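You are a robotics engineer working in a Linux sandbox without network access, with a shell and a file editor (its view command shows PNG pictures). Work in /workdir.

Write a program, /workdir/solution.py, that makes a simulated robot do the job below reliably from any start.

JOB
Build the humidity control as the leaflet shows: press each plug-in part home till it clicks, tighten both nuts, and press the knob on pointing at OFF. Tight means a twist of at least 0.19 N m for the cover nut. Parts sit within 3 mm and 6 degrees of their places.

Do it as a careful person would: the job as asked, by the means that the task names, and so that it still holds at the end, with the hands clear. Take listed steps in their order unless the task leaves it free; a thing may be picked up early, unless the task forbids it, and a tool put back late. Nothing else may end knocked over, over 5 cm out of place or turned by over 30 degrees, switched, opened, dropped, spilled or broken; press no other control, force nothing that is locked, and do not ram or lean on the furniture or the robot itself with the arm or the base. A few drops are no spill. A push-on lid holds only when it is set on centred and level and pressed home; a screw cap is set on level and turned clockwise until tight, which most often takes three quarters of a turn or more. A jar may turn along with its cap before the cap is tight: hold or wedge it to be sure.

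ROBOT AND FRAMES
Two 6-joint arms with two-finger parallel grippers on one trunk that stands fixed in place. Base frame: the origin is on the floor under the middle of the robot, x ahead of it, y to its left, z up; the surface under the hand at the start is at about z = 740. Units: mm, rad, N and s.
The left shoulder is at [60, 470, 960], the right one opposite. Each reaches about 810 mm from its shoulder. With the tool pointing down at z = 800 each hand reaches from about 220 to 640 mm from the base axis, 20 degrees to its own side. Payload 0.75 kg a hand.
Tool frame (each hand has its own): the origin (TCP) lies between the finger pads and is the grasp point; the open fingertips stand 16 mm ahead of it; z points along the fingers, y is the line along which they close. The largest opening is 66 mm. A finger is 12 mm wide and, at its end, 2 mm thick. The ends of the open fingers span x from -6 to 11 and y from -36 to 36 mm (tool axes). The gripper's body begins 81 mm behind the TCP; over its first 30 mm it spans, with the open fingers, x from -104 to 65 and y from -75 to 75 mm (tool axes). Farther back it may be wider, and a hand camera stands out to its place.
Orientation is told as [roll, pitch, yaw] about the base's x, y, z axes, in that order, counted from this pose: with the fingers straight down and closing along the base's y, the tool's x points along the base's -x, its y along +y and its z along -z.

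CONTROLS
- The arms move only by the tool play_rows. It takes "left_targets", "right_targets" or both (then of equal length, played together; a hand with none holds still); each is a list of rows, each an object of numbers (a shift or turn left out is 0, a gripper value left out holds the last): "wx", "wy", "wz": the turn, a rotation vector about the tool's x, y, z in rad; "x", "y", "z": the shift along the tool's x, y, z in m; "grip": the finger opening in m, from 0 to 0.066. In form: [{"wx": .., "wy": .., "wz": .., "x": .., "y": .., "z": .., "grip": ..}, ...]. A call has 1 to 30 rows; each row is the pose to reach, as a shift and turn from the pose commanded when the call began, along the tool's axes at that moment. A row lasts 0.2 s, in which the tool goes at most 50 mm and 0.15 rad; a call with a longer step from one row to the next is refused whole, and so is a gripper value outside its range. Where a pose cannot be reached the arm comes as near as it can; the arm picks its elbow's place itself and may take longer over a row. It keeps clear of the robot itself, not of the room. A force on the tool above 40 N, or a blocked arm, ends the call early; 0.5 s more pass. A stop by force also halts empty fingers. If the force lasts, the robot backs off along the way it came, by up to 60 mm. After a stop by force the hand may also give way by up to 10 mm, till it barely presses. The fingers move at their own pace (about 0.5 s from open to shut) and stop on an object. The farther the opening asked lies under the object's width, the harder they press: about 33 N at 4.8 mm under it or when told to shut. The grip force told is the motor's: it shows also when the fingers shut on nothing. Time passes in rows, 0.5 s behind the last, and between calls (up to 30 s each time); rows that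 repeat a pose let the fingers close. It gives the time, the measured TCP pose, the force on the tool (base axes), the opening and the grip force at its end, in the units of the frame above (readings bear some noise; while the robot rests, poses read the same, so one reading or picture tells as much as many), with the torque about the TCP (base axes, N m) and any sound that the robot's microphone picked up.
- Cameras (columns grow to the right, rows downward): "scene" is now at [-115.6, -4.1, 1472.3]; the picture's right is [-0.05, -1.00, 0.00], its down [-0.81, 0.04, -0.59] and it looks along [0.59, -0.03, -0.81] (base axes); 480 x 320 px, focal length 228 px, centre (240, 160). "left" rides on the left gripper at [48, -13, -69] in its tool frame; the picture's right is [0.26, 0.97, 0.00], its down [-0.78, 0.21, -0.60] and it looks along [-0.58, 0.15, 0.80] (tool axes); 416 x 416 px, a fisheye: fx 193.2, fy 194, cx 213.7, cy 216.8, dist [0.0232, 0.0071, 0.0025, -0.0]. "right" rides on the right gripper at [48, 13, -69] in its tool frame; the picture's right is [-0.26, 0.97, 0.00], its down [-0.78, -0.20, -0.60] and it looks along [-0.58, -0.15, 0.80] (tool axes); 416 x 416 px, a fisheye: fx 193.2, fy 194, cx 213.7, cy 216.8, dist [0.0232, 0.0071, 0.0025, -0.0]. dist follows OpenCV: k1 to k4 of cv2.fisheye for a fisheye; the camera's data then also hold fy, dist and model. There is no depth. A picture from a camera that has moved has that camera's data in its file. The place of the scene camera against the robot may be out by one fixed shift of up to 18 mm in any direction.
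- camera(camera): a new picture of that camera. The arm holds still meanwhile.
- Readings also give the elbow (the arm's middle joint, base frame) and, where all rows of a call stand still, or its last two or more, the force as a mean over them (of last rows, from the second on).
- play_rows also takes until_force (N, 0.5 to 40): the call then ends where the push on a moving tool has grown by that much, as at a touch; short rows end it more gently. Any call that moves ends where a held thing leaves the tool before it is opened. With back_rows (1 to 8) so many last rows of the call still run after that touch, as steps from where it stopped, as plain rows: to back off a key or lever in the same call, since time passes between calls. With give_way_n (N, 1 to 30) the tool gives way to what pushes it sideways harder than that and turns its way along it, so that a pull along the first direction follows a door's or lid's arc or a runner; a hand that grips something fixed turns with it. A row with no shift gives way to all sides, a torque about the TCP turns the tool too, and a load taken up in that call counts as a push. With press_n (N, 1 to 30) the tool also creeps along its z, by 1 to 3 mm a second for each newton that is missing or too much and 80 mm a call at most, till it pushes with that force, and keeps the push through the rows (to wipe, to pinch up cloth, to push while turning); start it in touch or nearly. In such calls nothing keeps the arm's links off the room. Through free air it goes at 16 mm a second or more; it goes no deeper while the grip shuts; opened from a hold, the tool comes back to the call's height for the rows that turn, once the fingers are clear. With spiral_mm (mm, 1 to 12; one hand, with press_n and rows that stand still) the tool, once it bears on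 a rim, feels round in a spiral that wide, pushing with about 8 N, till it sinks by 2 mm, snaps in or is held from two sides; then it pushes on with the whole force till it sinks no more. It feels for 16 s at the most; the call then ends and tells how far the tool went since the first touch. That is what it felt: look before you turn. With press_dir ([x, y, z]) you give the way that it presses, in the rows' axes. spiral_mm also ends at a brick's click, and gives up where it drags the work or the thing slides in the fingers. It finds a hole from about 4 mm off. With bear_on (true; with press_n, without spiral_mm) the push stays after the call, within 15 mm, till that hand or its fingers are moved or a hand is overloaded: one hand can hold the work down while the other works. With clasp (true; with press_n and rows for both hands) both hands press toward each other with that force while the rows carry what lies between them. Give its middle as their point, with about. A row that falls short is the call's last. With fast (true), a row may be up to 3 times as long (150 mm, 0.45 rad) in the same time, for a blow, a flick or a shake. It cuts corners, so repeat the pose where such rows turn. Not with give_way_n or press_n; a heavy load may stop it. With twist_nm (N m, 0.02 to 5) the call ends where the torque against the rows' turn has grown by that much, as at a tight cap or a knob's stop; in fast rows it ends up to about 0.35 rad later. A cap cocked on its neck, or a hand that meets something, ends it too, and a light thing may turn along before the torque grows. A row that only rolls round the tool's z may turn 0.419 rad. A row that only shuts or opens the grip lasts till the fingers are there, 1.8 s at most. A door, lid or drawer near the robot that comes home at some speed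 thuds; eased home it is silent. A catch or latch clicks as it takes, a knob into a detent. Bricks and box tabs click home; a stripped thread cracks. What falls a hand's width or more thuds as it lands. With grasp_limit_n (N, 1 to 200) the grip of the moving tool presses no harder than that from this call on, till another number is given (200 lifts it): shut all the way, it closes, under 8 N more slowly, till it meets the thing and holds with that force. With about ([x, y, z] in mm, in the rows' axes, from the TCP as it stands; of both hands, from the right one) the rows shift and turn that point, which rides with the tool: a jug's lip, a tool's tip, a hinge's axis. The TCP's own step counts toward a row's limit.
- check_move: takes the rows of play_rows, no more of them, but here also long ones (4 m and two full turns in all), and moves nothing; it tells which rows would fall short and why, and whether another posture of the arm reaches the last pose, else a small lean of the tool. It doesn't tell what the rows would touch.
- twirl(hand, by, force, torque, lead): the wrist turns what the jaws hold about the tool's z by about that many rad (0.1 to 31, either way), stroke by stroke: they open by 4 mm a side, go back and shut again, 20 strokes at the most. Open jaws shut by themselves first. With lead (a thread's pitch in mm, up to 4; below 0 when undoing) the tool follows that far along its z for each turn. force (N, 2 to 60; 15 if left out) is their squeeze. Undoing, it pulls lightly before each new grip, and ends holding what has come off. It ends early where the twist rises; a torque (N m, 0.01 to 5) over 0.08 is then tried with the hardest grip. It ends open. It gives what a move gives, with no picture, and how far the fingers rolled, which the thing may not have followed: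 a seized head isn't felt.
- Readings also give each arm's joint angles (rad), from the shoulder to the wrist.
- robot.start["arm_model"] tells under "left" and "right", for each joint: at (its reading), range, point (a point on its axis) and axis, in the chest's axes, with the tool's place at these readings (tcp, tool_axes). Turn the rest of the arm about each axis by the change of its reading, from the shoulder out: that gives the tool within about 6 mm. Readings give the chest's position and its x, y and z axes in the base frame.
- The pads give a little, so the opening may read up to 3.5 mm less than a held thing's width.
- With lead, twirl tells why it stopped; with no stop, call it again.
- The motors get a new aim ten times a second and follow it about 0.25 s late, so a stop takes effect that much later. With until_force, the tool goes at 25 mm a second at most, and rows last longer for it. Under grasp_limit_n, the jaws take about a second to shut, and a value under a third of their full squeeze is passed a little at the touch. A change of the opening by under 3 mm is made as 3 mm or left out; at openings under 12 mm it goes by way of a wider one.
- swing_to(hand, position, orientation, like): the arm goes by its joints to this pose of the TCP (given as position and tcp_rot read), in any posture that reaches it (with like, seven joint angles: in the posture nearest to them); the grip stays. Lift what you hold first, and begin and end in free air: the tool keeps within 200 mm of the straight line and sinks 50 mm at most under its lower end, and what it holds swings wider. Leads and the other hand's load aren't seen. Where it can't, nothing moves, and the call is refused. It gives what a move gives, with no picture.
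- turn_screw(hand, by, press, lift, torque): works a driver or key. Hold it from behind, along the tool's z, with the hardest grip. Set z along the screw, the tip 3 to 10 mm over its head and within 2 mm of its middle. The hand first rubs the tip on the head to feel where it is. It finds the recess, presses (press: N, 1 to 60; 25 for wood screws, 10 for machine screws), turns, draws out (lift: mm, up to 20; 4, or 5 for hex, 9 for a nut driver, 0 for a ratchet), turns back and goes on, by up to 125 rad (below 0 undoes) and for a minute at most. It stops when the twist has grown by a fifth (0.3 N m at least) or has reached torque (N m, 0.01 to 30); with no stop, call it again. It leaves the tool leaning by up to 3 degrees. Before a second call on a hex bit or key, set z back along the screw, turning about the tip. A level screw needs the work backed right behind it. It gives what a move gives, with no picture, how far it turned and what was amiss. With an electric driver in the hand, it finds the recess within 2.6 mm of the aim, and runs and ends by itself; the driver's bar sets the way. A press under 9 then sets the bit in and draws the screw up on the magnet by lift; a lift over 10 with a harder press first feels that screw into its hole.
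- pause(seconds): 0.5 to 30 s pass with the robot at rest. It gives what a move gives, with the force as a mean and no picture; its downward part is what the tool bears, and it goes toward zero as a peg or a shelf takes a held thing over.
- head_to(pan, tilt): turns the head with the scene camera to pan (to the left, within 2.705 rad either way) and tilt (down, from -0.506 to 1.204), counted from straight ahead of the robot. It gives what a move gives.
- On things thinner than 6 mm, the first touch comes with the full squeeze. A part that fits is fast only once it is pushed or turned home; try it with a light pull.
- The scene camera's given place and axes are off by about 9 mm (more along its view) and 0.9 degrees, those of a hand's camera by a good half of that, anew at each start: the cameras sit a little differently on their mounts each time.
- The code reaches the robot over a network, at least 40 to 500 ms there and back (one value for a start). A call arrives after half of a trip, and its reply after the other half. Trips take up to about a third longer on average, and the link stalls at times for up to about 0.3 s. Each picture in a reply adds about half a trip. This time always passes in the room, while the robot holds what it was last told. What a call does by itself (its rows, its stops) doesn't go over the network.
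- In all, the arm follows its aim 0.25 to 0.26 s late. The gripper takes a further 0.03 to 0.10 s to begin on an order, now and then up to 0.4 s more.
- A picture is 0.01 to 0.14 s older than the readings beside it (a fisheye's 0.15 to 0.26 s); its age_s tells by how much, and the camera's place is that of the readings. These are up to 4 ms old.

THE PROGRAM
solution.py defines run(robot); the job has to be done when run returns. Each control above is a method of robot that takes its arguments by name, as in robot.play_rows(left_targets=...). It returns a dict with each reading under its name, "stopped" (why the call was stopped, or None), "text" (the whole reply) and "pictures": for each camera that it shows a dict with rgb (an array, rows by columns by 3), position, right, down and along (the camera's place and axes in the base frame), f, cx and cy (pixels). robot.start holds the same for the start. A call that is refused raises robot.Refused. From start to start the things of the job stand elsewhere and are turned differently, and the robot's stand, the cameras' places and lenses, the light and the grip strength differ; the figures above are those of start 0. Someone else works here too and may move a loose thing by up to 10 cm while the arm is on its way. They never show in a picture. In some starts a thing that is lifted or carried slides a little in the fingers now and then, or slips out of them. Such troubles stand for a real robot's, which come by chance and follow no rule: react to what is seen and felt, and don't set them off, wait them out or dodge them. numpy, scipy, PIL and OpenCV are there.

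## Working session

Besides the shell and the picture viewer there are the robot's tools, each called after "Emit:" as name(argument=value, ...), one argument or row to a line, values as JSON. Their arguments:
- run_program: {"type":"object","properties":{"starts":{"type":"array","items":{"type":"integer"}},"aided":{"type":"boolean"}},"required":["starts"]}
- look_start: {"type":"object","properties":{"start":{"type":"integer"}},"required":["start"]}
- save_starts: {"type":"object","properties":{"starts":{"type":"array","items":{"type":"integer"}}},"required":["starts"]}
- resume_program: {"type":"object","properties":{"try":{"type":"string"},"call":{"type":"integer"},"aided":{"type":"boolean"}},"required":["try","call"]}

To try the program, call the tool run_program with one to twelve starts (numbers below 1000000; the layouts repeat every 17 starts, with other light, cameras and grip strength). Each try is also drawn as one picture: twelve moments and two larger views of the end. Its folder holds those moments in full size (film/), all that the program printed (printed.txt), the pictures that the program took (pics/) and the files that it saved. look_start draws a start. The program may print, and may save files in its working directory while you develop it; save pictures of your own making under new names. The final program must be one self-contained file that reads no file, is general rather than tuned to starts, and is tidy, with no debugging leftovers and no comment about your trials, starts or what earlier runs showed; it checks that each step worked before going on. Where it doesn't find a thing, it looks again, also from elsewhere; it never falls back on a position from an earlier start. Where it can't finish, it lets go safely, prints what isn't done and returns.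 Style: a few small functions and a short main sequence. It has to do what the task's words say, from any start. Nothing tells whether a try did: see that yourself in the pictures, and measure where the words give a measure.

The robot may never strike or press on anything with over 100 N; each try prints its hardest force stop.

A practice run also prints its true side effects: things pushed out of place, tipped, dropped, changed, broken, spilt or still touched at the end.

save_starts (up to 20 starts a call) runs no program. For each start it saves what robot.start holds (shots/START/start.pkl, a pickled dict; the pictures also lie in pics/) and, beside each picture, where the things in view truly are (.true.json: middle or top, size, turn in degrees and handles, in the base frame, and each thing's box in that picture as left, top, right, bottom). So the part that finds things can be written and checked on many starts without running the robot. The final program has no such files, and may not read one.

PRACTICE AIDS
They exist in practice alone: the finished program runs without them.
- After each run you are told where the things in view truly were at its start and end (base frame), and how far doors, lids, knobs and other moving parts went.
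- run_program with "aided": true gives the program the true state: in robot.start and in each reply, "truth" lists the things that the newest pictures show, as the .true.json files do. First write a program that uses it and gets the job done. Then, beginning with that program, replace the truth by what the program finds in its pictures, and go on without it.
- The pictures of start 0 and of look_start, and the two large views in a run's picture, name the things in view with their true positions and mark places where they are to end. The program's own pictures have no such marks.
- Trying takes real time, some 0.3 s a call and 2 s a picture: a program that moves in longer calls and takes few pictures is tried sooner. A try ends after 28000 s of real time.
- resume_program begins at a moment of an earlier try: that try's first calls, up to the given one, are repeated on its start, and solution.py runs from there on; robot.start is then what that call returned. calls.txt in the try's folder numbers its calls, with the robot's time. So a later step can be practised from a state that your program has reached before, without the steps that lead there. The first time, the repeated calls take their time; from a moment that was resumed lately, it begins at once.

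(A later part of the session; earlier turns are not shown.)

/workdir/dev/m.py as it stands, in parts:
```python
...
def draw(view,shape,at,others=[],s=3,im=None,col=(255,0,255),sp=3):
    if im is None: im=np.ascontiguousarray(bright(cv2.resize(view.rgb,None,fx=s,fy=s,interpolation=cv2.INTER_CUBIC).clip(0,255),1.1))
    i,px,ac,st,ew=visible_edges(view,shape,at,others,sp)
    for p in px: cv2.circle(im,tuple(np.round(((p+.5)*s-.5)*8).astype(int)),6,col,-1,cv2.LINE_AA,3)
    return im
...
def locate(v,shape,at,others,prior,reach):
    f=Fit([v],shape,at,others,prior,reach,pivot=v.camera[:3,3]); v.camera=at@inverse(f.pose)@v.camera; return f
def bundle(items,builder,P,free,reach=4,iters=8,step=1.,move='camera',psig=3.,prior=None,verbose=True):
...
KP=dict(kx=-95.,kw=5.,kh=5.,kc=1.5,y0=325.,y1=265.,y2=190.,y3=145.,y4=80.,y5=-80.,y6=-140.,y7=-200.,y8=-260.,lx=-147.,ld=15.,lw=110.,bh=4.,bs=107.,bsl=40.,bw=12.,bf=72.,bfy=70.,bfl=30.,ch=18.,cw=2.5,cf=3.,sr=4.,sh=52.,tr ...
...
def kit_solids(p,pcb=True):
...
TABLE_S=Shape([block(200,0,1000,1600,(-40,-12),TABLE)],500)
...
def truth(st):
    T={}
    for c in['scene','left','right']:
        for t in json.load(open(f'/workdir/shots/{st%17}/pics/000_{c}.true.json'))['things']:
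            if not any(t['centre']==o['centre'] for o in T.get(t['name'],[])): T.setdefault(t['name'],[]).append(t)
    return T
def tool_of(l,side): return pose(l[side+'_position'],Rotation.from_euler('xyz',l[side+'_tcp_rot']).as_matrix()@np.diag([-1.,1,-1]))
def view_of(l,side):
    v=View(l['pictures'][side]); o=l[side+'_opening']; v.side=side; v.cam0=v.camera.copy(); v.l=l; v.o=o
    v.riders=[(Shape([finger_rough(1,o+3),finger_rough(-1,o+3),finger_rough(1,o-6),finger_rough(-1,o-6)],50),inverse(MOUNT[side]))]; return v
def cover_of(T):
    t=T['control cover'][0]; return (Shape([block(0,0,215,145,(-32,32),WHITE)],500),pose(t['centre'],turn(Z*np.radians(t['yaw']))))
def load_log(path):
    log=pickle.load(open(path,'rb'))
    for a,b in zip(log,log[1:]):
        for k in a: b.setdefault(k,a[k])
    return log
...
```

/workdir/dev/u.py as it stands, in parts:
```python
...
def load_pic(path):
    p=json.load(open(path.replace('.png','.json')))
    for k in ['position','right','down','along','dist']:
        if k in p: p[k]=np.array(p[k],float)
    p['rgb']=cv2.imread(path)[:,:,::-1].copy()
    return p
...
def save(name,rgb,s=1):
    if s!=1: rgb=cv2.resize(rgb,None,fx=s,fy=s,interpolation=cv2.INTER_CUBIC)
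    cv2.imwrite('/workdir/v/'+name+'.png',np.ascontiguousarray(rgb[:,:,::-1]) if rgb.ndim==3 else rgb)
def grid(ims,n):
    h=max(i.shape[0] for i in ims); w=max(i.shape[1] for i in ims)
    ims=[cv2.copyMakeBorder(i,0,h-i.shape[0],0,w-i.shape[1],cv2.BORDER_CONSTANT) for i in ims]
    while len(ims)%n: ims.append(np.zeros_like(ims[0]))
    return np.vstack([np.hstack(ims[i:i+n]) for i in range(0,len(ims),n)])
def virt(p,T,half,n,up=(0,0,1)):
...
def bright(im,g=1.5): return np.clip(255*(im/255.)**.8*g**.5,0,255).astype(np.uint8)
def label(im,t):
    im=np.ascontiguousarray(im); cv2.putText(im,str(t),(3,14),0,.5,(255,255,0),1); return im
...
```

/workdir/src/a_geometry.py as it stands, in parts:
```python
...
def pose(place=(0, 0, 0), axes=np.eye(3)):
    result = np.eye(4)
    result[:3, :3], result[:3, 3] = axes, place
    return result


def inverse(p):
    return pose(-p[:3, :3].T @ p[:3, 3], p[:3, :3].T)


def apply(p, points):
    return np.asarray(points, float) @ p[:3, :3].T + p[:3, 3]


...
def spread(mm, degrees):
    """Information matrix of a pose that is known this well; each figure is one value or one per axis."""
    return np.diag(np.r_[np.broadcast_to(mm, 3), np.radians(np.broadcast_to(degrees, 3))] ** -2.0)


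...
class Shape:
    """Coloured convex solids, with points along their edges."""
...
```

```bash
cd /workdir; cat solution.py; cat dev/t7.py; cat dev/t6.py; cat dev/t5.py; cat truth_all.txt | head -120
```

```text
import numpy as np
from scipy.spatial.transform import Rotation as Rot
R0=np.diag([-1.,1,-1])
def rv(v): return Rot.from_rotvec(np.array(v,float)).as_matrix()
def logr(R): return Rot.from_matrix(R).as_rotvec()
def from_rpy(a): return Rot.from_euler('xyz',a).as_matrix()@R0
def to_rpy(R): return Rot.from_matrix(R@R0).as_euler('xyz')
def tool_R(az,tilt,roll):
    "tool leaning by tilt toward azimuth az, rolled about its z"
    return rv([0,0,az])@rv([0,-tilt,0])@R0@rv([0,0,roll])
class H:
    def __init__(s,robot,side):
        s.r=robot; s.side=side; s.last=robot.start
        s.p,s.R=s.meas()
    def meas(s): return np.array(s.last[s.side+'_position']),from_rpy(s.last[s.side+'_tcp_rot'])
    def go(s,p,R=None,grip=None,step=35,hold=0,**kw):
        R=s.R if R is None else R; p=np.array(p,float)
        while True:
            d=s.R.T@(p-s.p); w=logr(s.R.T@R)
            n=int(max(1,np.ceil(np.linalg.norm(d)/step),np.ceil(np.linalg.norm(w)/.12)))
            m=min(n,30-hold); rows=[]
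            for i in list(range(1,m+1))+[m]*hold:
                f=i/n; row=dict(zip(['x','y','z','wx','wy','wz'],map(float,[*(d*f/1000),*(w*f)])))
                if grip is not None: row['grip']=grip/1000
                rows.append(row)
            s.last=s.r.play_rows(**{s.side+'_targets':rows},**kw)
            s.p,s.R=s.p+s.R@d*m/n,s.R@rv(w*m/n)
            if m==n or s.last['stopped']: break
        mp,mR=s.meas()
        print(s.side,'t',s.last['time'],'cmd',s.p.round(1),'err',(mp-s.p).round(1),np.degrees(logr(mR@s.R.T)).round(1),'F',s.last[s.side+'_contact_force'],'q',s.last[s.side+'_joint angles'],s.last['stopped'])
        return s.last
SH={'left':np.array([60.,470,960]),'right':np.array([60.,-470,960])}
L1,L2,L3,A0=305.8,300.,199.7,0.1963
QLO=np.array([-3.054,-1.815,.035,-3.054,-1.833,-3.054]); QHI=np.array([3.054,1.2217,3.107,3.054,2.199,3.054])
def fk(side,q):
    s=-1 if side=='left' else 1
    Rb=rv([0,0,s*q[0]])
    el=SH[side]+Rb@[L1*np.sin(q[1]+A0),0,L1*np.cos(q[1]+A0)]
    Rf=Rb@rv([0,q[1]+q[2],0]); w=el+Rf[:,2]*L2
    R=Rf@rv([0,0,s*q[3]])@rv([0,q[4],0])@rv([0,0,s*q[5]])
    return w+R[:,2]*L3,R,el,w
def ik(side,p,R,flip=False):
    s=-1 if side=='left' else 1
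    w=p-R[:,2]*L3-SH[side]; az=np.arctan2(w[1],w[0]); d=np.linalg.norm(w)
    if d>=L1+L2: return None
    up=np.arctan2(np.hypot(w[0],w[1]),w[2])-np.arccos((L1*L1+d*d-L2*L2)/(2*L1*d))
    fo=up+np.arccos((d*d-L1*L1-L2*L2)/(2*L1*L2))
    M=(rv([0,0,az])@rv([0,fo,0])).T@R
    a,b,c=Rot.from_matrix(M).as_euler('ZYZ')
    if flip: a,b,c=a-np.sign(a)*np.pi,-b,c-np.sign(c)*np.pi
    return np.array([s*az,up-A0,fo-up+A0,s*a,b,s*c])
def margin(q): return -1 if q is None else min((q-QLO).min(),(QHI-q).min())
CAM={'left':np.array([48.,-13,-69]),'right':np.array([48.,13,-69])}
BODY=np.array([(x,y,16) for x in(-6,11) for y in(-38,38)]+[(x,y,z) for x in(-104,65) for y in(-75,75) for z in(-81,-111)]+[(62,0,-60)],float)
def low(p,R): return (p+BODY@R.T)[:,2].min()
def view_pose(side,T,dist,az,tilt,roll,zmin,dirn=(-.2,0,1)):
    R=tool_R(az,tilt,roll); d=np.array(dirn,float); d/=np.linalg.norm(d)
    while True:
        p=np.array(T,float)-R@(CAM[side]+d*dist)
        if low(p,R)>=zmin: return p,R
        dist+=2
def okpose(side,p,R): return margin(ik(side,p,R))>0.03
def shoot(h,T,dist,az,tilt,roll,zmin,up=900,**k):
    p,R=view_pose(h.side,T,dist,az,tilt,roll,zmin,**k)
    if not okpose(h.side,p,R): print('skip',T,az,tilt,roll); return
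    ang=np.linalg.norm(logr(h.R.T@R))
    if ang>0.3 or np.linalg.norm(p-h.p)>80:
        a=h.p+[0,0,max(0,up-low(h.p,h.R))]; b=p+[0,0,max(0,up-low(p,R))]
        h.go(a)
        if ang>1.7:
            h.last=h.r.swing_to(hand=h.side,position=list(b),orientation=list(to_rpy(R)),like=list(np.insert(ik(h.side,b,R),2,0))); h.p,h.R=b,R
        else: h.go(b,R)
    h.go(p,R,hold=2)
    return h.r.camera(camera=h.side)
import pickle
def run(robot):
    T={t['name']:t for t in robot.start['truth']}; kit=np.array(T['control kit board']['centre'][:2])
    rng=np.random.default_rng(int(abs(robot.start['left_position'][0]*10)))
    log=[]
    hs={s:H(robot,s) for s in['left','right']}
    def rec(kind,h,r,**k):
        d={a:b for a,b in r.items() if a not in('text','truth')}; d.update(kind=kind,side=h.side,cmd=(h.p.copy(),h.R.copy()),**k); log.append(d)
    def jgo(h,q,grip=None,hold=0):
        q0=h.q; n=1
        while True:
            ps=[fk(h.side,q0+(q-q0)*(i/n))[:2] for i in range(n+1)]
            if all(np.linalg.norm(a[0]-b[0])<40 and np.linalg.norm(logr(a[1].T@b[1]))<.13 for a,b in zip(ps,ps[1:])): break
            n+=1
        ps=ps[1:]+[ps[-1]]*hold
        while ps:
            now,ps=ps[:30],ps[30:]
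            rows=[dict(zip(['x','y','z','wx','wy','wz'],map(float,[*(h.R.T@(p-h.p)/1000),*logr(h.R.T@R)]))) for p,R in now]
            if grip is not None:
                for r in rows: r['grip']=grip/1000
            h.last=robot.play_rows(**{h.side+'_targets':rows}); h.p,h.R=now[-1]
            extra=[k for k in h.last if not k.startswith(('left_','right_','chest','head')) and k not in('stopped','text','time','pictures','truth') and 'allow' not in k]
            if extra or h.last['stopped']: print(h.last['stopped'],{k:h.last[k] for k in extra})
        h.q=q; rec('move',h,h.last,qc=q,hold=hold)
    def pathlow(h,a,b): return min(low(*fk(h.side,a+(b-a)*f)[:2]) for f in np.linspace(0,1,12))
    for h in hs.values(): h.q=ik(h.side,h.p,h.R)
    park={'left':[250,420,1000],'right':[250,-420,1000]}
    jgo(hs['right'],ik('right',np.array(park['right'],float),R0))
    for side,h in hs.items():
        sg=1 if side=='left' else -1; n=0
        while n<36:
            p=np.array([kit[0]+rng.uniform(-190,110),sg*rng.uniform(-60,400),rng.uniform(800,950)])
            R=tool_R(rng.uniform(-1.3,1.3)*(1 if rng.random()<.6 else 2.4)-sg*.6,rng.uniform(0,.9),0 if rng.random()<.7 else np.pi)
            q=ik(side,p,R)
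            if margin(q)<.05 or q[4]<.3 or q[2]<.45 or low(p,R)<(850 if p[0]>kit[0]-130 else 800): continue
            if (p+BODY@R.T)[:,0].max()>kit[0]+190 or (p+BODY@R.T)[:,0].min()<200: continue
            up0=ik(side,h.p+[0,0,max(0,890-low(h.p,h.R))],h.R); up1=ik(side,p+[0,0,max(0,890-low(p,R))],R)
            if margin(up0)<.02 or margin(up1)<.02 or pathlow(h,up0,up1)<860 or up1[2]<.35: continue
            jgo(h,up0); jgo(h,up1,grip=float(rng.choice([66,66,50,36,24,10,0])))
            if rng.random()<.4:
                ql=ik(side,p-[0,0,10],R)
                if margin(ql)>.02: jgo(h,ql)
            jgo(h,q,hold=1); rec('pic',h,robot.camera(camera=side)); n+=1
        p=np.array([540,sg*60,880.]); R=tool_R(0,.8,0); jgo(h,ik(side,h.p+[0,0,max(0,890-low(h.p,h.R))],h.R)); jgo(h,ik(side,p+[0,0,30],R)); jgo(h,ik(side,p,R))
        for ax in range(3):
            for st in [2]*8+[-2]*12+[4]:
                p=p+np.eye(3)[ax]*st; jgo(h,ik(side,p,R)); log[-1]['kind']='step'
        jgo(h,ik(side,p+[0,0,25],R))
        for i in range(6): rec('pause',h,robot.pause(seconds=2))
        jgo(h,ik(side,np.array(park[side],float),R0))
    pickle.dump(log,open('log.pkl','wb'))
from m import *
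np.set_printoptions(precision=2,suppress=True,linewidth=160)
items=[]
def add(l,side,g):
    v=View(l['pictures'][side]); v.camera=MOUNT[side].copy(); o=round(l[side+'_opening'],1)
    v.riders=[(Shape(knuckles(o),50),inverse(MOUNT[side]))]; items.append([v,np.eye(4),[],o,g])
for st in [0,4,7,15]:
    seen={}
    for l in load_log(f'../runs/007_start{st}/log.pkl'):
        if l['kind']=='pic':
            k=(l['side'],round(l[l['side']+'_opening']/4)); seen[k]=seen.get(k,0)+1
            if seen[k]<=3: add(l,l['side'],(st,l['side']))
for st in list(range(17))+[17,20,34,1000]:
    d=pickle.load(open(f'../shots/{st}/start.pkl','rb'))
    for s in['left','right']: add(d,s,(st,s))
G=sorted(set(i[4] for i in items))
P=dict(FP)
for rnd in range(3):
    sh=Shape(finger_solids(P,65.9)); res=[]
    for g in G:
        its=[i for i in items if i[4]==g]; op=[i for i in its if i[3]>65]
        if rnd==0:
            f=Fit([i[0] for i in op],sh,np.eye(4),[],spread(3,.6),20,pivot=MOUNT[g[1]][:3,3])
            for i in its: i[1]=f.pose
    P=bundle(items,finger_solids,P,[k for k in FP],4 if rnd==0 else 2,8,move='object',prior=spread(3,.3))
    tw=np.array([difference([i for i in items if i[4]==g][0][1],np.eye(4)) for g in G]); tw[:,3:]*=57.3
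    print('mean',tw.mean(0),'sd',tw.std(0))
pickle.dump((P,{g:[i for i in items if i[4]==g][0][1] for g in G}),open('fing.pkl','wb'))
ims=[]
for k in (0,1,2,3,5,8,22,25):
    v,at,_,o,g=items[k]; im=np.ascontiguousarray(np.clip(255*(cv2.resize(v.rgb,None,fx=2,fy=2)/255)**.5,0,255).astype(np.uint8))
    im=draw(v,Shape(finger_solids(P,o)),at,s=2,im=im); r=v.riders; v.riders=[]; im=draw(v,Shape(knuckles(o)),at,[],s=2,im=im,col=(0,255,0)); ims.append(cv2.resize(im[200:],None,fx=.58,fy=.58,interpolation=cv2.INTER_AREA))
save('a',grid(ims,4))
from m import *
np.set_printoptions(precision=2,suppress=True,linewidth=160)
kit=Shape(kit_solids(KP)); items=[]
for st in [0,4,7,15]:
    T=truth(st); at=pose([*T['control kit board'][0]['centre'][:2],752]); oth=[(TABLE_S,at),cover_of(T)]
    log=load_log(f'../runs/007_start{st}/log.pkl')
    for l in log:
        if l['kind']!='pic': continue
        v=view_of(l,l['side']); v.st=st
        if len(items)%50==0: print(difference(inverse(tool_of(l,v.side))@v.camera,MOUNT[v.side]))
        f=locate(v,kit,at,oth,spread(5,2.5),28); v.score=f.score; v.count=f.count
        items.append([v,at,oth,0])
    break
print(np.array([i[0].score for i in items]))
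ims=[draw(items[k][0],kit,at,oth,s=2.2) for k in (3,20,40,50)]
save('a',grid([i[:600] for i in ims],2))
from k import *
import pickle
np.set_printoptions(precision=1,suppress=True,linewidth=160)
for st in [0,4,7,15]:
    log=pickle.load(open(f'../runs/007_start{st}/log.pkl','rb'))
    for side in ['left','right']:
        L=[l for l in log if l['side']==side and 'qc' in l]
        qc=np.array([l['qc'] for l in L]); q=np.array([np.delete(l[side+'_joint angles'],2) for l in L])
        e=(q-qc)[1:]*1000; d=np.diff(qc,axis=0)*1000; q=q[1:]
        out=[]
        for j in range(6):
            m=np.abs(d[:,j])>60
            A=np.c_[np.sign(d[m,j]),np.ones(m.sum())]; x=np.linalg.lstsq(A,e[m,j],rcond=None)[0]
            out.append(f'j{j+1} f={-x[0]:.1f} b={x[1]:.1f} sd={np.std(e[m,j]-A@x):.1f}')
        print(st,side[0],' | '.join(out))
log=pickle.load(open(f'../runs/007_start0/log.pkl','rb'))
prev=None
for l in [l for l in log if l['side']=='left' and l['kind'] in('step','pause')]:
    q=np.delete(l['left_joint angles'],2); 
    if 'qc' in l: qc=l['qc']
    print(l['time'],l['cmd'][0],np.array(l['left_position']),((q-qc)*1000).round().astype(int),l['left_contact_force'])
--- 0
   circuit board [540.0, 295.0, 796.0] [190.0, 120.0, 72.0] -90.0 0 [760.0, 832.0]
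   control cover [599.0, -290.0, 781.0] [208.0, 138.0, 63.0] 6.0 5 [740.0, 822.0]
   plug-in relay [330.0, 274.0, 763.0] [22.0, 28.0, 35.0] 74.0 90 [752.0, 774.0]
   plug-in relay [403.0, 250.0, 763.0] [22.0, 28.0, 35.0] 20.0 90 [752.0, 774.0]
   purple fuse [375.0, 185.0, 764.0] [22.0, 9.0, 24.0] -90.0 0 [752.0, 776.0]
   red fuse [416.0, 403.0, 756.0] [22.0, 9.0, 24.0] 2.0 90 [752.0, 761.0]
   humidity sensor [392.0, -7.0, 759.0] [26.0, 14.0, 32.0] -146.0 90 [752.0, 766.0]
   green terminal plug [320.0, -180.0, 758.0] [28.0, 13.0, 26.0] -120.0 90 [752.0, 765.0]
   orange terminal plug [340.0, -30.0, 758.0] [28.0, 13.0, 26.0] 19.0 90 [752.0, 765.0]
   blue terminal plug [409.0, -249.0, 758.0] [28.0, 13.0, 26.0] -117.0 90 [752.0, 765.0]
   grey terminal plug [404.0, -98.0, 758.0] [28.0, 13.0, 26.0] 60.0 90 [752.0, 765.0]
   cover nut [424.0, -318.0, 758.0] [25.0, 25.0, 13.0] 8.0 0 [752.0, 765.0]
   cover nut [276.0, -300.0, 746.0] [25.0, 25.0, 13.0] 165.0 180 [740.0, 753.0]
   control knob [358.0, 70.0, 762.0] [32.0, 32.0, 20.0] -96.0 0 [752.0, 772.0]
   control kit board [470.0, 40.0, 750.0] [760.0, 320.0, 20.0] -90.0 0 [740.0, 760.0]
   control case [515.0, 40.0, 787.0] [200.0, 130.0, 71.0] -90.0 0 [752.0, 823.0]
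--- 1
   circuit board [540.0, 245.0, 796.0] [190.0, 120.0, 72.0] -90.0 0 [760.0, 832.0]
   control cover [560.0, -345.0, 782.0] [208.0, 138.0, 63.0] 4.0 5 [740.0, 824.0]
   plug-in relay [333.0, 289.0, 763.0] [22.0, 28.0, 35.0] 163.0 90 [752.0, 774.0]
   plug-in relay [448.0, 144.0, 763.0] [22.0, 28.0, 35.0] -54.0 90 [752.0, 774.0]
   purple fuse [355.0, 101.0, 756.0] [22.0, 9.0, 24.0] 122.0 90 [752.0, 761.0]
   red fuse [348.0, -87.0, 756.0] [22.0, 9.0, 24.0] -67.0 90 [752.0, 761.0]
   humidity sensor [411.0, 52.0, 759.0] [26.0, 14.0, 32.0] -135.0 90 [752.0, 766.0]
   green terminal plug [337.0, -196.0, 758.0] [28.0, 13.0, 26.0] -154.0 90 [752.0, 765.0]
   orange terminal plug [300.0, -7.0, 753.0] [28.0, 13.0, 26.0] 49.0 68 [738.0, 769.0]
   blue terminal plug [331.0, -279.0, 758.0] [28.0, 13.0, 26.0] 139.0 90 [752.0, 765.0]
   grey terminal plug [404.0, -83.0, 758.0] [28.0, 13.0, 26.0] -112.0 90 [752.0, 765.0]
   cover nut [415.0, -335.0, 758.0] [25.0, 25.0, 13.0] -90.0 0 [752.0, 765.0]
   cover nut [362.0, -379.0, 758.0] [25.0, 25.0, 13.0] 21.0 0 [752.0, 765.0]
   control knob [375.0, -10.0, 762.0] [32.0, 32.0, 20.0] -20.0 0 [752.0, 772.0]
   control kit board [470.0, -10.0, 750.0] [760.0, 320.0, 20.0] -90.0 0 [740.0, 760.0]
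   control case [515.0, -10.0, 787.0] [200.0, 130.0, 71.0] -90.0 0 [752.0, 823.0]
--- 2
   circuit board [590.0, 195.0, 796.0] [190.0, 120.0, 72.0] -90.0 0 [760.0, 832.0]
   control cover [557.0, -296.0, 783.0] [208.0, 138.0, 63.0] -90.0 0 [752.0, 815.0]
   plug-in relay [486.0, 129.0, 763.0] [22.0, 28.0, 35.0] 50.0 90 [752.0, 774.0]
   plug-in relay [501.0, 251.0, 763.0] [22.0, 28.0, 35.0] -92.0 90 [752.0, 774.0]
   purple fuse [429.0, 51.0, 756.0] [22.0, 9.0, 24.0] -180.0 90 [752.0, 761.0]
   red fuse [373.0, 207.0, 756.0] [22.0, 9.0, 24.0] -33.0 90 [752.0, 761.0]
   humidity sensor [449.0, -3.0, 759.0] [26.0, 14.0, 32.0] -45.0 90 [752.0, 766.0]
   green terminal plug [389.0, -237.0, 758.0] [28.0, 13.0, 26.0] -90.0 90 [752.0, 765.0]
   orange terminal plug [369.0, -93.0, 758.0] [28.0, 13.0, 26.0] -172.0 90 [752.0, 765.0]
   blue terminal plug [412.0, -354.0, 758.0] [28.0, 13.0, 26.0] -23.0 90 [752.0, 765.0]
   grey terminal plug [377.0, -129.0, 758.0] [28.0, 13.0, 26.0] -5.0 90 [752.0, 765.0]
   cover nut [455.0, -406.0, 758.0] [25.0, 25.0, 13.0] -113.0 0 [752.0, 765.0]
   cover nut [405.0, -385.0, 758.0] [25.0, 25.0, 13.0] -90.0 0 [752.0, 765.0]
   control knob [425.0, -60.0, 762.0] [32.0, 32.0, 20.0] -20.0 0 [752.0, 772.0]
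   control kit board [520.0, -60.0, 750.0] [760.0, 320.0, 20.0] -90.0 0 [740.0, 760.0]
   control case [565.0, -60.0, 787.0] [200.0, 130.0, 71.0] -90.0 0 [752.0, 823.0]
--- 3
   circuit board [590.0, 245.0, 796.0] [190.0, 120.0, 72.0] -90.0 0 [760.0, 832.0]
   control cover [590.0, -265.0, 783.0] [208.0, 138.0, 63.0] -90.0 0 [752.0, 815.0]
   plug-in relay [452.0, 342.0, 763.0] [22.0, 28.0, 35.0] -37.0 90 [752.0, 774.0]
   plug-in relay [604.0, 119.0, 763.0] [22.0, 28.0, 35.0] 63.0 90 [752.0, 774.0]
   purple fuse [425.0, 135.0, 764.0] [22.0, 9.0, 24.0] -90.0 0 [752.0, 776.0]
   red fuse [371.0, -40.0, 756.0] [22.0, 9.0, 24.0] 89.0 90 [752.0, 761.0]
   humidity sensor [533.0, 120.0, 759.0] [26.0, 14.0, 32.0] 131.0 90 [752.0, 766.0]
   green terminal plug [361.0, -199.0, 758.0] [28.0, 13.0, 26.0] -76.0 90 [752.0, 765.0]
   orange terminal plug [367.0, -92.0, 758.0] [28.0, 13.0, 26.0] 134.0 90 [752.0, 765.0]
   blue terminal plug [363.0, -360.0, 758.0] [28.0, 13.0, 26.0] 89.0 90 [752.0, 765.0]
   grey terminal plug [425.0, -150.0, 765.0] [28.0, 13.0, 26.0] -90.0 0 [752.0, 778.0]
   cover nut [482.0, -342.0, 758.0] [25.0, 25.0, 13.0] -69.0 0 [752.0, 765.0]
   cover nut [436.0, -401.0, 749.0] [25.0, 25.0, 13.0] 34.0 33 [734.0, 764.0]
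   control knob [451.0, 23.0, 762.0] [32.0, 32.0, 20.0] 171.0 0 [752.0, 772.0]
   control kit board [520.0, -10.0, 750.0] [760.0, 320.0, 20.0] -90.0 0 [740.0, 760.0]
   control case [565.0, -10.0, 787.0] [200.0, 130.0, 71.0] -90.0 0 [752.0, 823.0]
--- 4
   circuit board [540.0, 195.0, 796.0] [190.0, 120.0, 72.0] -90.0 0 [760.0, 832.0]
   control cover [540.0, -315.0, 783.0] [208.0, 138.0, 63.0] -90.0 0 [752.0, 815.0]
   plug-in relay [378.0, 304.0, 763.0] [22.0, 28.0, 35.0] 33.0 90 [752.0, 774.0]
   plug-in relay [645.0, 213.0, 757.0] [22.0, 28.0, 35.0] -7.0 58 [738.0, 775.0]
   purple fuse [436.0, 68.0, 756.0] [22.0, 9.0, 24.0] 12.0 90 [752.0, 761.0]
   red fuse [444.0, 170.0, 756.0] [22.0, 9.0, 24.0] -133.0 90 [752.0, 761.0]
   humidity sensor [404.0, 30.0, 759.0] [26.0, 14.0, 32.0] -79.0 90 [752.0, 766.0]
   green terminal plug [340.0, -203.0, 758.0] [28.0, 13.0, 26.0] 173.0 90 [752.0, 765.0]
   orange terminal plug [327.0, -92.0, 758.0] [28.0, 13.0, 26.0] -95.0 90 [752.0, 765.0]
   blue terminal plug [314.0, -320.0, 758.0] [28.0, 13.0, 26.0] 18.0 90 [752.0, 765.0]
   grey terminal plug [333.0, -155.0, 758.0] [28.0, 13.0, 26.0] 123.0 90 [752.0, 765.0]
   cover nut [430.0, -418.0, 758.0] [25.0, 25.0, 13.0] 25.0 0 [752.0, 765.0]
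   cover nut [313.0, -416.0, 758.0] [25.0, 25.0, 13.0] -122.0 0 [752.0, 765.0]
   control knob [375.0, -60.0, 762.0] [32.0, 32.0, 20.0] -20.0 0 [752.0, 772.0]
   control case [515.0, -60.0, 787.0] [200.0, 130.0, 71.0] -90.0 0 [752.0, 823.0]
   control kit board [470.0, -60.0, 750.0] [760.0, 320.0, 20.0] -90.0 0 [740.0, 760.0]
--- 5
   circuit board [590.0, 245.0, 796.0] [190.0, 120.0, 72.0] -90.0 0 [760.0, 832.0]
   control cover [613.0, -366.0, 782.0] [208.0, 138.0, 63.0] 160.0 5 [740.0, 824.0]
   plug-in relay [464.0, 283.0, 763.0] [22.0, 28.0, 35.0] 63.0 90 [752.0, 774.0]
   plug-in relay [329.0, 239.0, 754.0] [22.0, 28.0, 35.0] 173.0 90 [740.0, 768.0]
   purple fuse [410.0, 104.0, 756.0] [22.0, 9.0, 24.0] -159.0 90 [752.0, 761.0]
   red fuse [616.0, 119.0, 756.0] [22.0, 9.0, 24.0] 19.0 90 [752.0, 761.0]
   humidity sensor [467.0, 87.0, 759.0] [26.0, 14.0, 32.0] 30.0 90 [752.0, 766.0]
   green terminal plug [350.0, -171.0, 753.0] [28.0, 13.0, 26.0] -169.0 90 [740.0, 767.0]
   orange terminal plug [425.0, -90.0, 765.0] [28.0, 13.0, 26.0] -90.0 0 [752.0, 778.0]
   blue terminal plug [399.0, -246.0, 758.0] [28.0, 13.0, 26.0] 145.0 90 [752.0, 765.0]
   grey terminal plug [425.0, -150.0, 765.0] [28.0, 13.0, 26.0] -90.0 0 [752.0, 778.0]
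   cover nut [465.0, -335.0, 758.0] [25.0, 25.0, 13.0] -90.0 0 [752.0, 765.0]
   cover nut [418.0, -365.0, 758.0] [25.0, 25.0, 13.0] 75.0 0 [752.0, 765.0]
   control knob [443.0, 22.0, 762.0] [32.0, 32.0, 20.0] 106.0 0 [752.0, 772.0]
   control kit board [520.0, -10.0, 750.0] [760.0, 320.0, 20.0] -90.0 0 [740.0, 760.0]
   control case [565.0, -10.0, 787.0] [200.0, 130.0, 71.0] -90.0 0 [752.0, 823.0]
--- 6
   circuit board [540.0, 295.0, 796.0] [190.0, 120.0, 72.0] -90.0 0 [760.0, 832.0]
   control cover [564.0, -245.0, 783.0] [208.0, 138.0, 63.0] 88.0 0 [752.0, 815.0]
   plug-in relay [428.0, 451.0, 754.0] [22.0, 28.0, 35.0] 80.0 90 [740.0, 768.0]
   plug-in relay [452.0, 204.0, 763.0] [22.0, 28.0, 35.0] 77.0 90 [752.0, 774.0]
   purple fuse [355.0, 170.0, 756.0] [22.0, 9.0, 24.0] 1.0 90 [752.0, 761.0]
   red fuse [293.0, 239.0, 744.0] [22.0, 9.0, 24.0] 50.0 90 [740.0, 749.0]
   humidity sensor [409.0, -14.0, 759.0] [26.0, 14.0, 32.0] 36.0 90 [752.0, 766.0]
   green terminal plug [314.0, -168.0, 758.0] [28.0, 13.0, 26.0] 180.0 90 [752.0, 765.0]
   orange terminal plug [342.0, -55.0, 758.0] [28.0, 13.0, 26.0] -47.0 90 [752.0, 765.0]
   blue terminal plug [313.0, -208.0, 758.0] [28.0, 13.0, 26.0] -98.0 90 [752.0, 765.0]
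   grey terminal plug [375.0, -100.0, 765.0] [28.0, 13.0, 26.0] -90.0 0 [752.0, 778.0]
   cover nut [404.0, -315.0, 758.0] [25.0, 25.0, 13.0] 28.0 0 [752.0, 765.0]
   cover nut [359.0, -250.0, 758.0] [25.0, 25.0, 13.0] 149.0 0 [752.0, 765.0]
   control knob [375.0, 40.0, 762.0] [32.0, 32.0, 20.0] -20.0 0 [752.0, 772.0]
   control kit board [470.0, 40.0, 750.0] [760.0, 320.0, 20.0] -90.0 0 [740.0, 760.0]
   control case [515.0, 40.0, 787.0] [200.0, 130.0, 71.0] -90.0 0 [752.0, 823.0]
--- 7
```

View /workdir/start0/pics/000_scene.png

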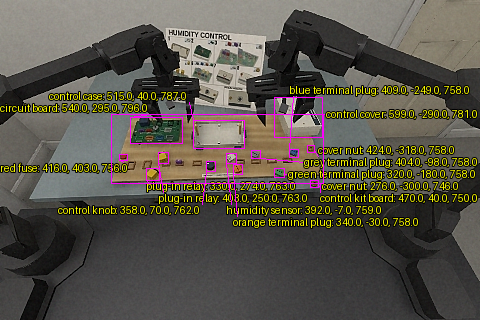

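```bash
cd /workdir; sed -n 120,300p truth_all.txt | awk '{$1=$1};1' | sed 's/\.0//g; s/\[[0-9]*, [0-9]*, [0-9]*\] \(-\?[0-9]* [0-9]* \[\)/\1/; s/terminal //; s/control //' | tr '\n' ';' | sed 's/---/\n---/g'; ls runs/005_start0/pics | grep png | tr '\n' ' '
```

```text
--- 7;circuit board [590, 295, 796] -90 0 [760, 832];cover [620, -240, 783] 86 0 [752, 815];plug-in relay [371, 448, 757] 80 180 [740, 775];plug-in relay [496, 368, 763] -71 90 [752, 774];purple fuse [416, 157, 756] 99 90 [752, 761];red fuse [522, 440, 744] 157 90 [740, 749];humidity sensor [455, 85, 759] 158 90 [752, 766];green plug [372, -176, 758] -66 90 [752, 765];orange plug [352, -26, 754] 54 63 [737, 771];blue plug [393, -231, 758] 107 90 [752, 765];grey plug [374, -94, 758] -102 90 [752, 765];cover nut [470, -250, 758] 91 0 [752, 765];cover nut [355, -358, 747] -90 0 [740, 753];knob [446, 20, 762] -85 0 [752, 772];kit board [520, 40, 750] -90 0 [740, 760];case [565, 40, 787] -90 0 [752, 823];
--- 8;circuit board [540, 195, 796] -90 0 [760, 832];cover [526, -391, 783] 94 0 [752, 815];plug-in relay [413, 163, 763] -70 90 [752, 774];plug-in relay [331, 53, 763] 56 90 [752, 774];purple fuse [375, 85, 764] -90 0 [752, 776];red fuse [642, 200, 750] 24 90 [740, 760];humidity sensor [411, 41, 759] 115 90 [752, 766];green plug [321, -239, 758] -80 90 [752, 765];orange plug [399, -156, 758] -101 90 [752, 765];blue plug [313, -330, 758] 33 90 [752, 765];grey plug [375, -200, 765] -90 0 [752, 778];cover nut [415, -385, 758] -90 0 [752, 765];cover nut [304, -451, 752] 116 90 [735, 768];knob [398, -55, 762] -54 0 [752, 772];kit board [470, -60, 750] -90 0 [740, 760];case [515, -60, 787] -90 0 [752, 823];
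--- 9;circuit board [540, 295, 796] -90 0 [760, 832];cover [555, -228, 783] 2 0 [752, 815];plug-in relay [420, 406, 763] 19 90 [752, 774];plug-in relay [428, 246, 763] -111 90 [752, 774];purple fuse [426, 54, 756] 89 90 [752, 761];red fuse [344, 377, 756] 84 90 [752, 761];humidity sensor [356, 161, 759] 45 90 [752, 766];green plug [316, -157, 758] 73 90 [752, 765];orange plug [343, -45, 758] -15 90 [752, 765];blue plug [321, -258, 758] -12 90 [752, 765];grey plug [400, -109, 758] 177 90 [752, 765];cover nut [311, -314, 758] -155 0 [752, 765];knob [365, 17, 762] 101 0 [752, 772];kit board [470, 40, 750] -90 0 [740, 760];case [515, 40, 787] -90 0 [752, 823];
--- 10;circuit board [540, 245, 796] -90 0 [760, 832];cover [529, -389, 783] 91 0 [752, 815];plug-in relay [430, 358, 763] 36 90 [752, 774];plug-in relay [413, 227, 763] 86 90 [752, 774];purple fuse [416, 58, 756] -54 90 [752, 761];red fuse [295, 255, 744] -45 90 [740, 749];humidity sensor [422, 105, 759] 57 90 [752, 766];green plug [325, -207, 758] 57 90 [752, 765];orange plug [335, -64, 758] -67 90 [752, 765];blue plug [375, -270, 765] -90 0 [752, 778];grey plug [375, -150, 765] -90 0 [752, 778];cover nut [415, -335, 758] -90 0 [752, 765];cover nut [300, -399, 747] -43 0 [740, 753];knob [387, -3, 762] 75 0 [752, 772];kit board [470, -10, 750] -90 0 [740, 760];case [515, -10, 787] -90 0 [752, 823];
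--- 11;circuit board [590, 245, 796] -90 0 [760, 832];cover [590, -265, 783] -90 0 [752, 815];plug-in relay [461, 198, 763] 10 90 [752, 774];plug-in relay [376, 146, 763] -90 90 [752, 774];purple fuse [475, 138, 756] 67 90 [752, 761];red fuse [494, 292, 756] 96 90 [752, 761];humidity sensor [448, 40, 759] -128 90 [752, 766];green plug [361, -229, 758] 138 90 [752, 765];orange plug [375, -100, 758] 46 90 [752, 765];blue plug [338, -311, 753] -81 180 [740, 766];grey plug [451, -124, 758] -95 90 [752, 765];cover nut [478, -346, 758] 116 0 [752, 765];cover nut [420, -353, 758] 165 0 [752, 765];knob [446, -3, 762] -24 0 [752, 772];kit board [520, -10, 750] -90 0 [740, 760];case [565, -10, 787] -90 0 [752, 823];
--- 12;circuit board [540, 295, 796] -90 0 [760, 832];cover [540, -215, 783] -90 0 [752, 815];plug-in relay [293, 440, 754] 143 90 [740, 768];plug-in relay [327, 120, 763] 107 90 [752, 774];purple fuse [394, 173, 764] -8 2 [752, 777];red fuse [330, 22, 756] -44 90 [752, 761];humidity sensor [428, 175, 759] 92 90 [752, 766];green plug [375, -160, 765] -90 0 [752, 778];orange plug [344, -35, 758] -118 90 [752, 765];blue plug [339, -231, 758] 64 90 [752, 765];grey plug [343, -104, 758] 119 90 [752, 765];cover nut [406, -316, 758] -97 0 [752, 765];cover nut [312, -310, 758] -96 0 [752, 765];knob [375, 40, 762] -20 0 [752, 772];kit board [470, 40, 750] -90 0 [740, 760];case [515, 40, 787] -90 0 [752, 823];
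--- 13;circuit board [540, 295, 796] -90 0 [760, 832];cover [547, -241, 783] 93 0 [752, 815];plug-in relay [296, 361, 756] -180 58 [738, 775];plug-in relay [325, 274, 763] 114 90 [752, 774];purple fuse [405, 180, 756] -110 90 [752, 761];red fuse [340, 121, 756] 169 90 [752, 761];humidity sensor [382, 61, 759] -163 90 [752, 766];green plug [300, -150, 754] -65 114 [740, 768];orange plug [324, -16, 758] -48 90 [752, 765];blue plug [348, -242, 758] 19 90 [752, 765];grey plug [312, -82, 758] 128 90 [752, 765];cover nut [413, -313, 758] 94 0 [752, 765];cover nut [327, -310, 758] 58 0 [752, 765];knob [388, 12, 762] -21 0 [752, 772];kit board [470, 40, 750] -90 0 [740, 760];case [515, 40, 787] -90 0 [752, 823];
--- 14;circuit board [540, 295, 796] -90 0 [760, 832];cover [556, -290, 783] -64 0 [752, 815];plug-in relay [620, 161, 763] -31 90 [752, 774];plug-in relay [320, 127, 763] -175 90 [752, 774];purple fuse [455, 168, 756] 129 90 [752, 761];red fuse [418, 274, 756] 17 90 [752, 761];humidity sensor [417, 141, 759] 22 90 [752, 766];green plug [334, -132, 758] -124 90 [752, 765];orange plug [346, -85, 758] -99 90 [752, 765];blue plug [333, -207, 758] 24 90 [752, 765];grey plug [375, -100, 765] -90 0 [752, 778];cover nut [414, -350, 749] -178 34 [737, 762];cover nut [324, -277, 758] 169 0 [752, 765];knob [381, 9, 762] 1 0 [752, 772];kit board [470, 40, 750] -90 0 [740, 760];case [515, 40, 787] -90 0 [752, 823];
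--- 15;circuit board [590, 145, 796] -90 0 [760, 832];cover [590, -365, 783] -90 0 [752, 815];plug-in relay [496, 176, 763] 116 90 [752, 774];plug-in relay [496, 287, 757] 112 90 [740, 775];purple fuse [548, 25, 756] -134 90 [752, 761];red fuse [657, -58, 756] 9 90 [752, 761];humidity sensor [473, 10, 759] 58 90 [752, 766];green plug [401, -334, 758] 111 90 [752, 765];orange plug [381, -179, 758] -132 90 [752, 765];blue plug [451, -352, 758] -4 90 [752, 765];grey plug [381, -256, 758] 19 90 [752, 765];cover nut [465, -402, 758] 127 0 [752, 765];cover nut [438, -477, 758] 162 0 [752, 765];knob [425, -110, 762] -20 0 [752, 772];kit board [520, -110, 750] -90 0 [740, 760];case [565, -110, 787] -90 0 [752, 823];
--- 16;circuit board [540, 195, 796] -90 0 [760, 832];cover [566, -323, 783] 86 0 [752, 815];plug-in relay [332, 187, 763] 33 90 [752, 774];plug-in relay [381, 296, 763] 3 90 [752, 774];purple fuse [428, -60, 756] -59 90 [752, 761];red fuse [437, 272, 756] 157 90 [752, 761];humidity sensor [403, 64, 759] -81 90 [752, 766];green plug [318, -285, 758] -13 90 [752, 765];orange plug [326, -128, 758] 66 90 [752, 765];blue plug [400, -309, 758] -97 90 [752, 765];grey plug [335, -241, 758] -91 90 [752, 765];cover nut [438, -453, 747] 100 0 [740, 753];cover nut [297, -385, 749] 0 20 [738, 759];knob [375, -60, 762] -20 0 [752, 772];kit board [470, -60, 750] -90 0 [740, 760];case [515, -60, 787] -90 0 [752, 823];000_left.png 000_right.png 000_scene.png 006_left.png 008_left.png 010_left.png 013_left.png 015_left.png 017_left.png 019_left.png 024_left.png 029_left.png 034_left.png 036_left.png 041_left.png 046_left.png 051_left.png 056_left.png 061_left.png 066_left.png 071_left.png 076_left.png 081_left.png 086_left.png 091_left.png 096_left.png 101_left.png 105_left.png 110_left.png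 115_left.png 120_left.png 124_left.png 129_left.png 134_left.png 139_left.png 143_left.png 148_left.png 153_left.png 157_left.png 162_left.png 164_left.png 168_left.png 173_left.png 177_left.png 183_right.png 187_right.png 192_right.png 196_right.png 200_right.png 205_right.png 209_right.png 214_right.png 218_right.png 222_right.png 227_right.png 231_right.png 236_right.png 240_right.png 244_right.png 249_right.png 253_right.png 257_right.png 262_right.png 266_right.png 270_right.png 275_right.png 279_right.png 283_right.png 288_right.png 290_right.png 294_right.png 298_right.png 302_right.png 307_right.png 
```

```bash
cd /workdir/dev; cat > t8.py <<'E'
from m import *
D='../runs/005_start0/pics/'
sets=[('left',[51,56,61,66],(330,274,763)),('left',[91,96,101,105],(375,185,764)),('left',[110,115,120,124],(416,403,756)),('left',[129,134,139],(392,-7,759)),('right',[183,187,192,196],(320,-180,758)),('right',[236,240,244,249],(404,-98,758)),('right',[253,257,262,266],(424,-318,758)),('right',[270,275,279,283],(276,-300,746))]
ims=[]
for s,ns,T in sets:
    for n in ns+[ns[-1]]*(4-len(ns)):
        p=load_pic(D+f'{n:03d}_{s}.png'); ims.append(label(bright(u.virt(p,T,32,200)['rgb'],1.1),n))
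save('a',grid(ims,8))
E
python t8.py
```

```text
(no output)
```

View /workdir/v/a.png

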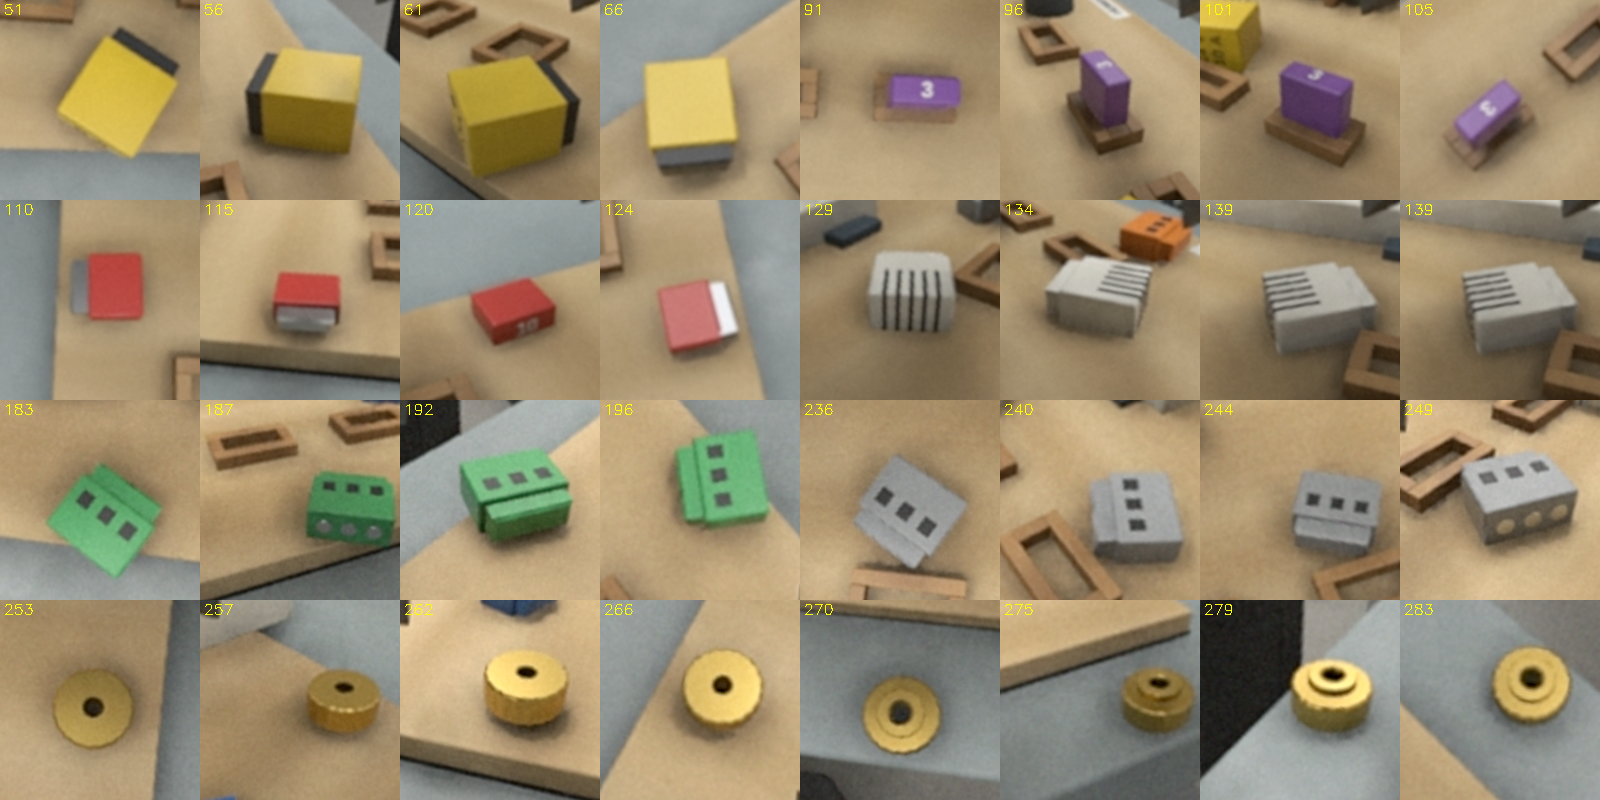

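```bash
cd /workdir/dev; cat > t9.py <<'E'
from m import *
np.set_printoptions(precision=2,suppress=True,linewidth=160)
kit=Shape(kit_solids(KP)); items=[]
for st in [0,4,7,15]:
    T=truth(st); at=pose([*T['control kit board'][0]['centre'][:2],752]); oth=[(TABLE_S,at),cover_of(T)]
    log=load_log(f'../runs/007_start{st}/log.pkl')
    M={'left':[],'right':[]}
    for l in log:
        if l['kind']!='pic': continue
        v=view_of(l,l['side']); v.st=st
        M[v.side].append(inverse(tool_of(l,v.side))@v.camera)
        f=locate(v,kit,at,oth,spread(5,2.5),28); v.score=f.score; v.count=f.count
        items.append([v,at,oth,0])
    for s in M: print(s,np.mean(M[s],0)[:3].round(4).tolist())
    print(np.array([i[0].score for i in items[-72:]]))
good=[i for i in items if i[0].score>.5 and i[0].count>300][::2]
print(len(good))
P=bundle(good,lambda p,k:kit_solids(p),KP,[k for k in KP if k not in('tf','gx','gy','gs','gh','sy','cl')],5,8)
pickle.dump((P,[i[0].camera for i in items]),open('kit.pkl','wb'))
kit=Shape(kit_solids(P))
best=sorted(good,key=lambda i:np.linalg.norm(i[0].camera[:3,3]-apply(i[1],[0,0,50])))[:4]
save('a',grid([draw(i[0],kit,i[1],i[2],s=2)[:560] for i in best],2))
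E
time python t9.py
```

```text
left [[0.2565, -0.7756, -0.5768, 47.8723], [0.9666, 0.206, 0.1528, -12.7546], [0.0003, -0.5967, 0.8025, -69.1844]]
right [[-0.2556, -0.7759, -0.5767, 47.6892], [0.9668, -0.205, -0.1527, 12.5765], [0.0002, -0.5965, 0.8026, -69.64]]
[0.61 0.68 0.68 0.67 0.6  0.63 0.67 0.69 0.63 0.6  0.62 0.63 0.68 0.69 0.66 0.72 0.71 0.64 0.6  0.68 0.64 0.71 0.66 0.61 0.66 0.67 0.63 0.67 0.65 0.69 0.63
 0.66 0.68 0.62 0.5  0.63 0.58 0.69 0.65 0.55 0.57 0.57 0.46 0.58 0.69 0.55 0.59 0.64 0.69 0.65 0.68 0.67 0.7  0.67 0.67 0.77 0.71 0.59 0.72 0.71 0.56 0.58
 0.47 0.66 0.73 0.58 0.59 0.63 0.6  0.91 0.65 0.6 ]
left [[0.2555, -0.7757, -0.577, 47.8386], [0.9668, 0.2052, 0.1522, -12.7076], [0.0003, -0.5968, 0.8024, -69.2109]]
right [[-0.2563, -0.7754, -0.5771, 47.6435], [0.9666, -0.2053, -0.1534, 12.3055], [0.0005, -0.5972, 0.8021, -69.6481]]
[0.65 0.7  0.65 0.64 0.71 0.61 0.68 0.65 0.72 0.7  0.6  0.64 0.66 0.67 0.63 0.69 0.64 0.65 0.75 0.74 0.59 0.68 0.62 0.48 0.66 0.68 0.69 0.69 0.72 0.78 0.68
 0.76 0.65 0.61 0.57 0.72 0.66 0.71 0.23 0.59 0.49 0.66 0.66 0.57 0.65 0.18 0.71 0.48 0.58 0.88 0.57 0.53 0.72 0.2  0.67 0.51 0.25 0.49 0.64 0.67 0.75 0.58
 0.58 0.62 0.54 0.29 0.37 0.56 0.52 0.63 0.61 0.29]
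left [[0.2548, -0.7761, -0.5769, 47.8987], [0.967, 0.2047, 0.1519, -12.5965], [0.0002, -0.5965, 0.8026, -69.2717]]
right [[-0.2573, -0.7755, -0.5765, 47.8273], [0.9663, -0.2065, -0.1534, 12.5473], [-0.0001, -0.5966, 0.8025, -69.789]]
[0.58 0.6  0.57 0.63 0.63 0.56 0.58 0.59 0.51 0.58 0.63 0.71 0.73 0.58 0.51 0.64 0.59 0.65 0.69 0.66 0.58 0.44 0.66 0.61 0.61 0.55 0.61 0.62 0.62 0.62 0.47
 0.71 0.69 0.65 0.67 0.68 0.71 0.67 0.69 0.73 0.67 0.64 0.52 0.49 0.56 0.79 0.64 0.7  0.69 0.71 0.95 0.67 0.61 0.7  0.67 0.67 0.65 0.71 0.74 0.65 0.6  0.62
 0.96 0.72 0.89 0.68 0.7  0.71 0.69 0.96 0.72 0.9 ]
left [[0.2548, -0.776, -0.577, 47.8403], [0.967, 0.2045, 0.152, -12.663], [0.0, -0.5967, 0.8025, -69.2375]]
right [[-0.257, -0.7752, -0.5771, 47.8759], [0.9664, -0.206, -0.1535, 12.9175], [0.0001, -0.5971, 0.8021, -69.8183]]
[0.74 0.76 0.92 0.64 0.58 0.66 0.74 0.5  0.47 0.83 0.62 0.64 0.72 0.57 0.72 0.61 0.7  0.69 0.7  0.88 0.6  0.62 0.66 0.59 0.56 0.59 0.13 0.68 0.7  0.7  0.58
 0.63 0.74 0.64 0.64 0.93 0.71 0.65 0.61 0.72 0.77 0.74 0.65 0.68 0.71 0.65 0.6  0.71 0.48 0.75 0.68 0.74 0.64 0.67 0.65 0.69 0.72 0.68 0.67 0.64 0.69 0.69
 0.75 0.7  0.61 0.74 0.63 0.65 0.6  0.64 0.72 0.68]
125
score 0.721 kx=-94.88 kw=5.25 kh=6.21 kc=1.71 y0=324.84 y1=264.91 y2=194.79 y3=144.82 y4=79.83 y5=-79.99 y6=-140.00 y7=-200.18 y8=-260.23 lx=-148.76 ld=12.45 lw=120.18 bh=5.48 bs=106.24 bsl=39.46 bw=11.79 bf=71.40 bfy=74.43 bfl=27.18 ch=17.26 cw=3.71 cf=4.26 sr=4.26 sh=53.57 tr=3.28 ph=11.89 pr=5.22 pxx=48.05 pyy=79.94 cd=130.67
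real	1m31.254s
user	2m59.380s
sys	0m1.929s
```

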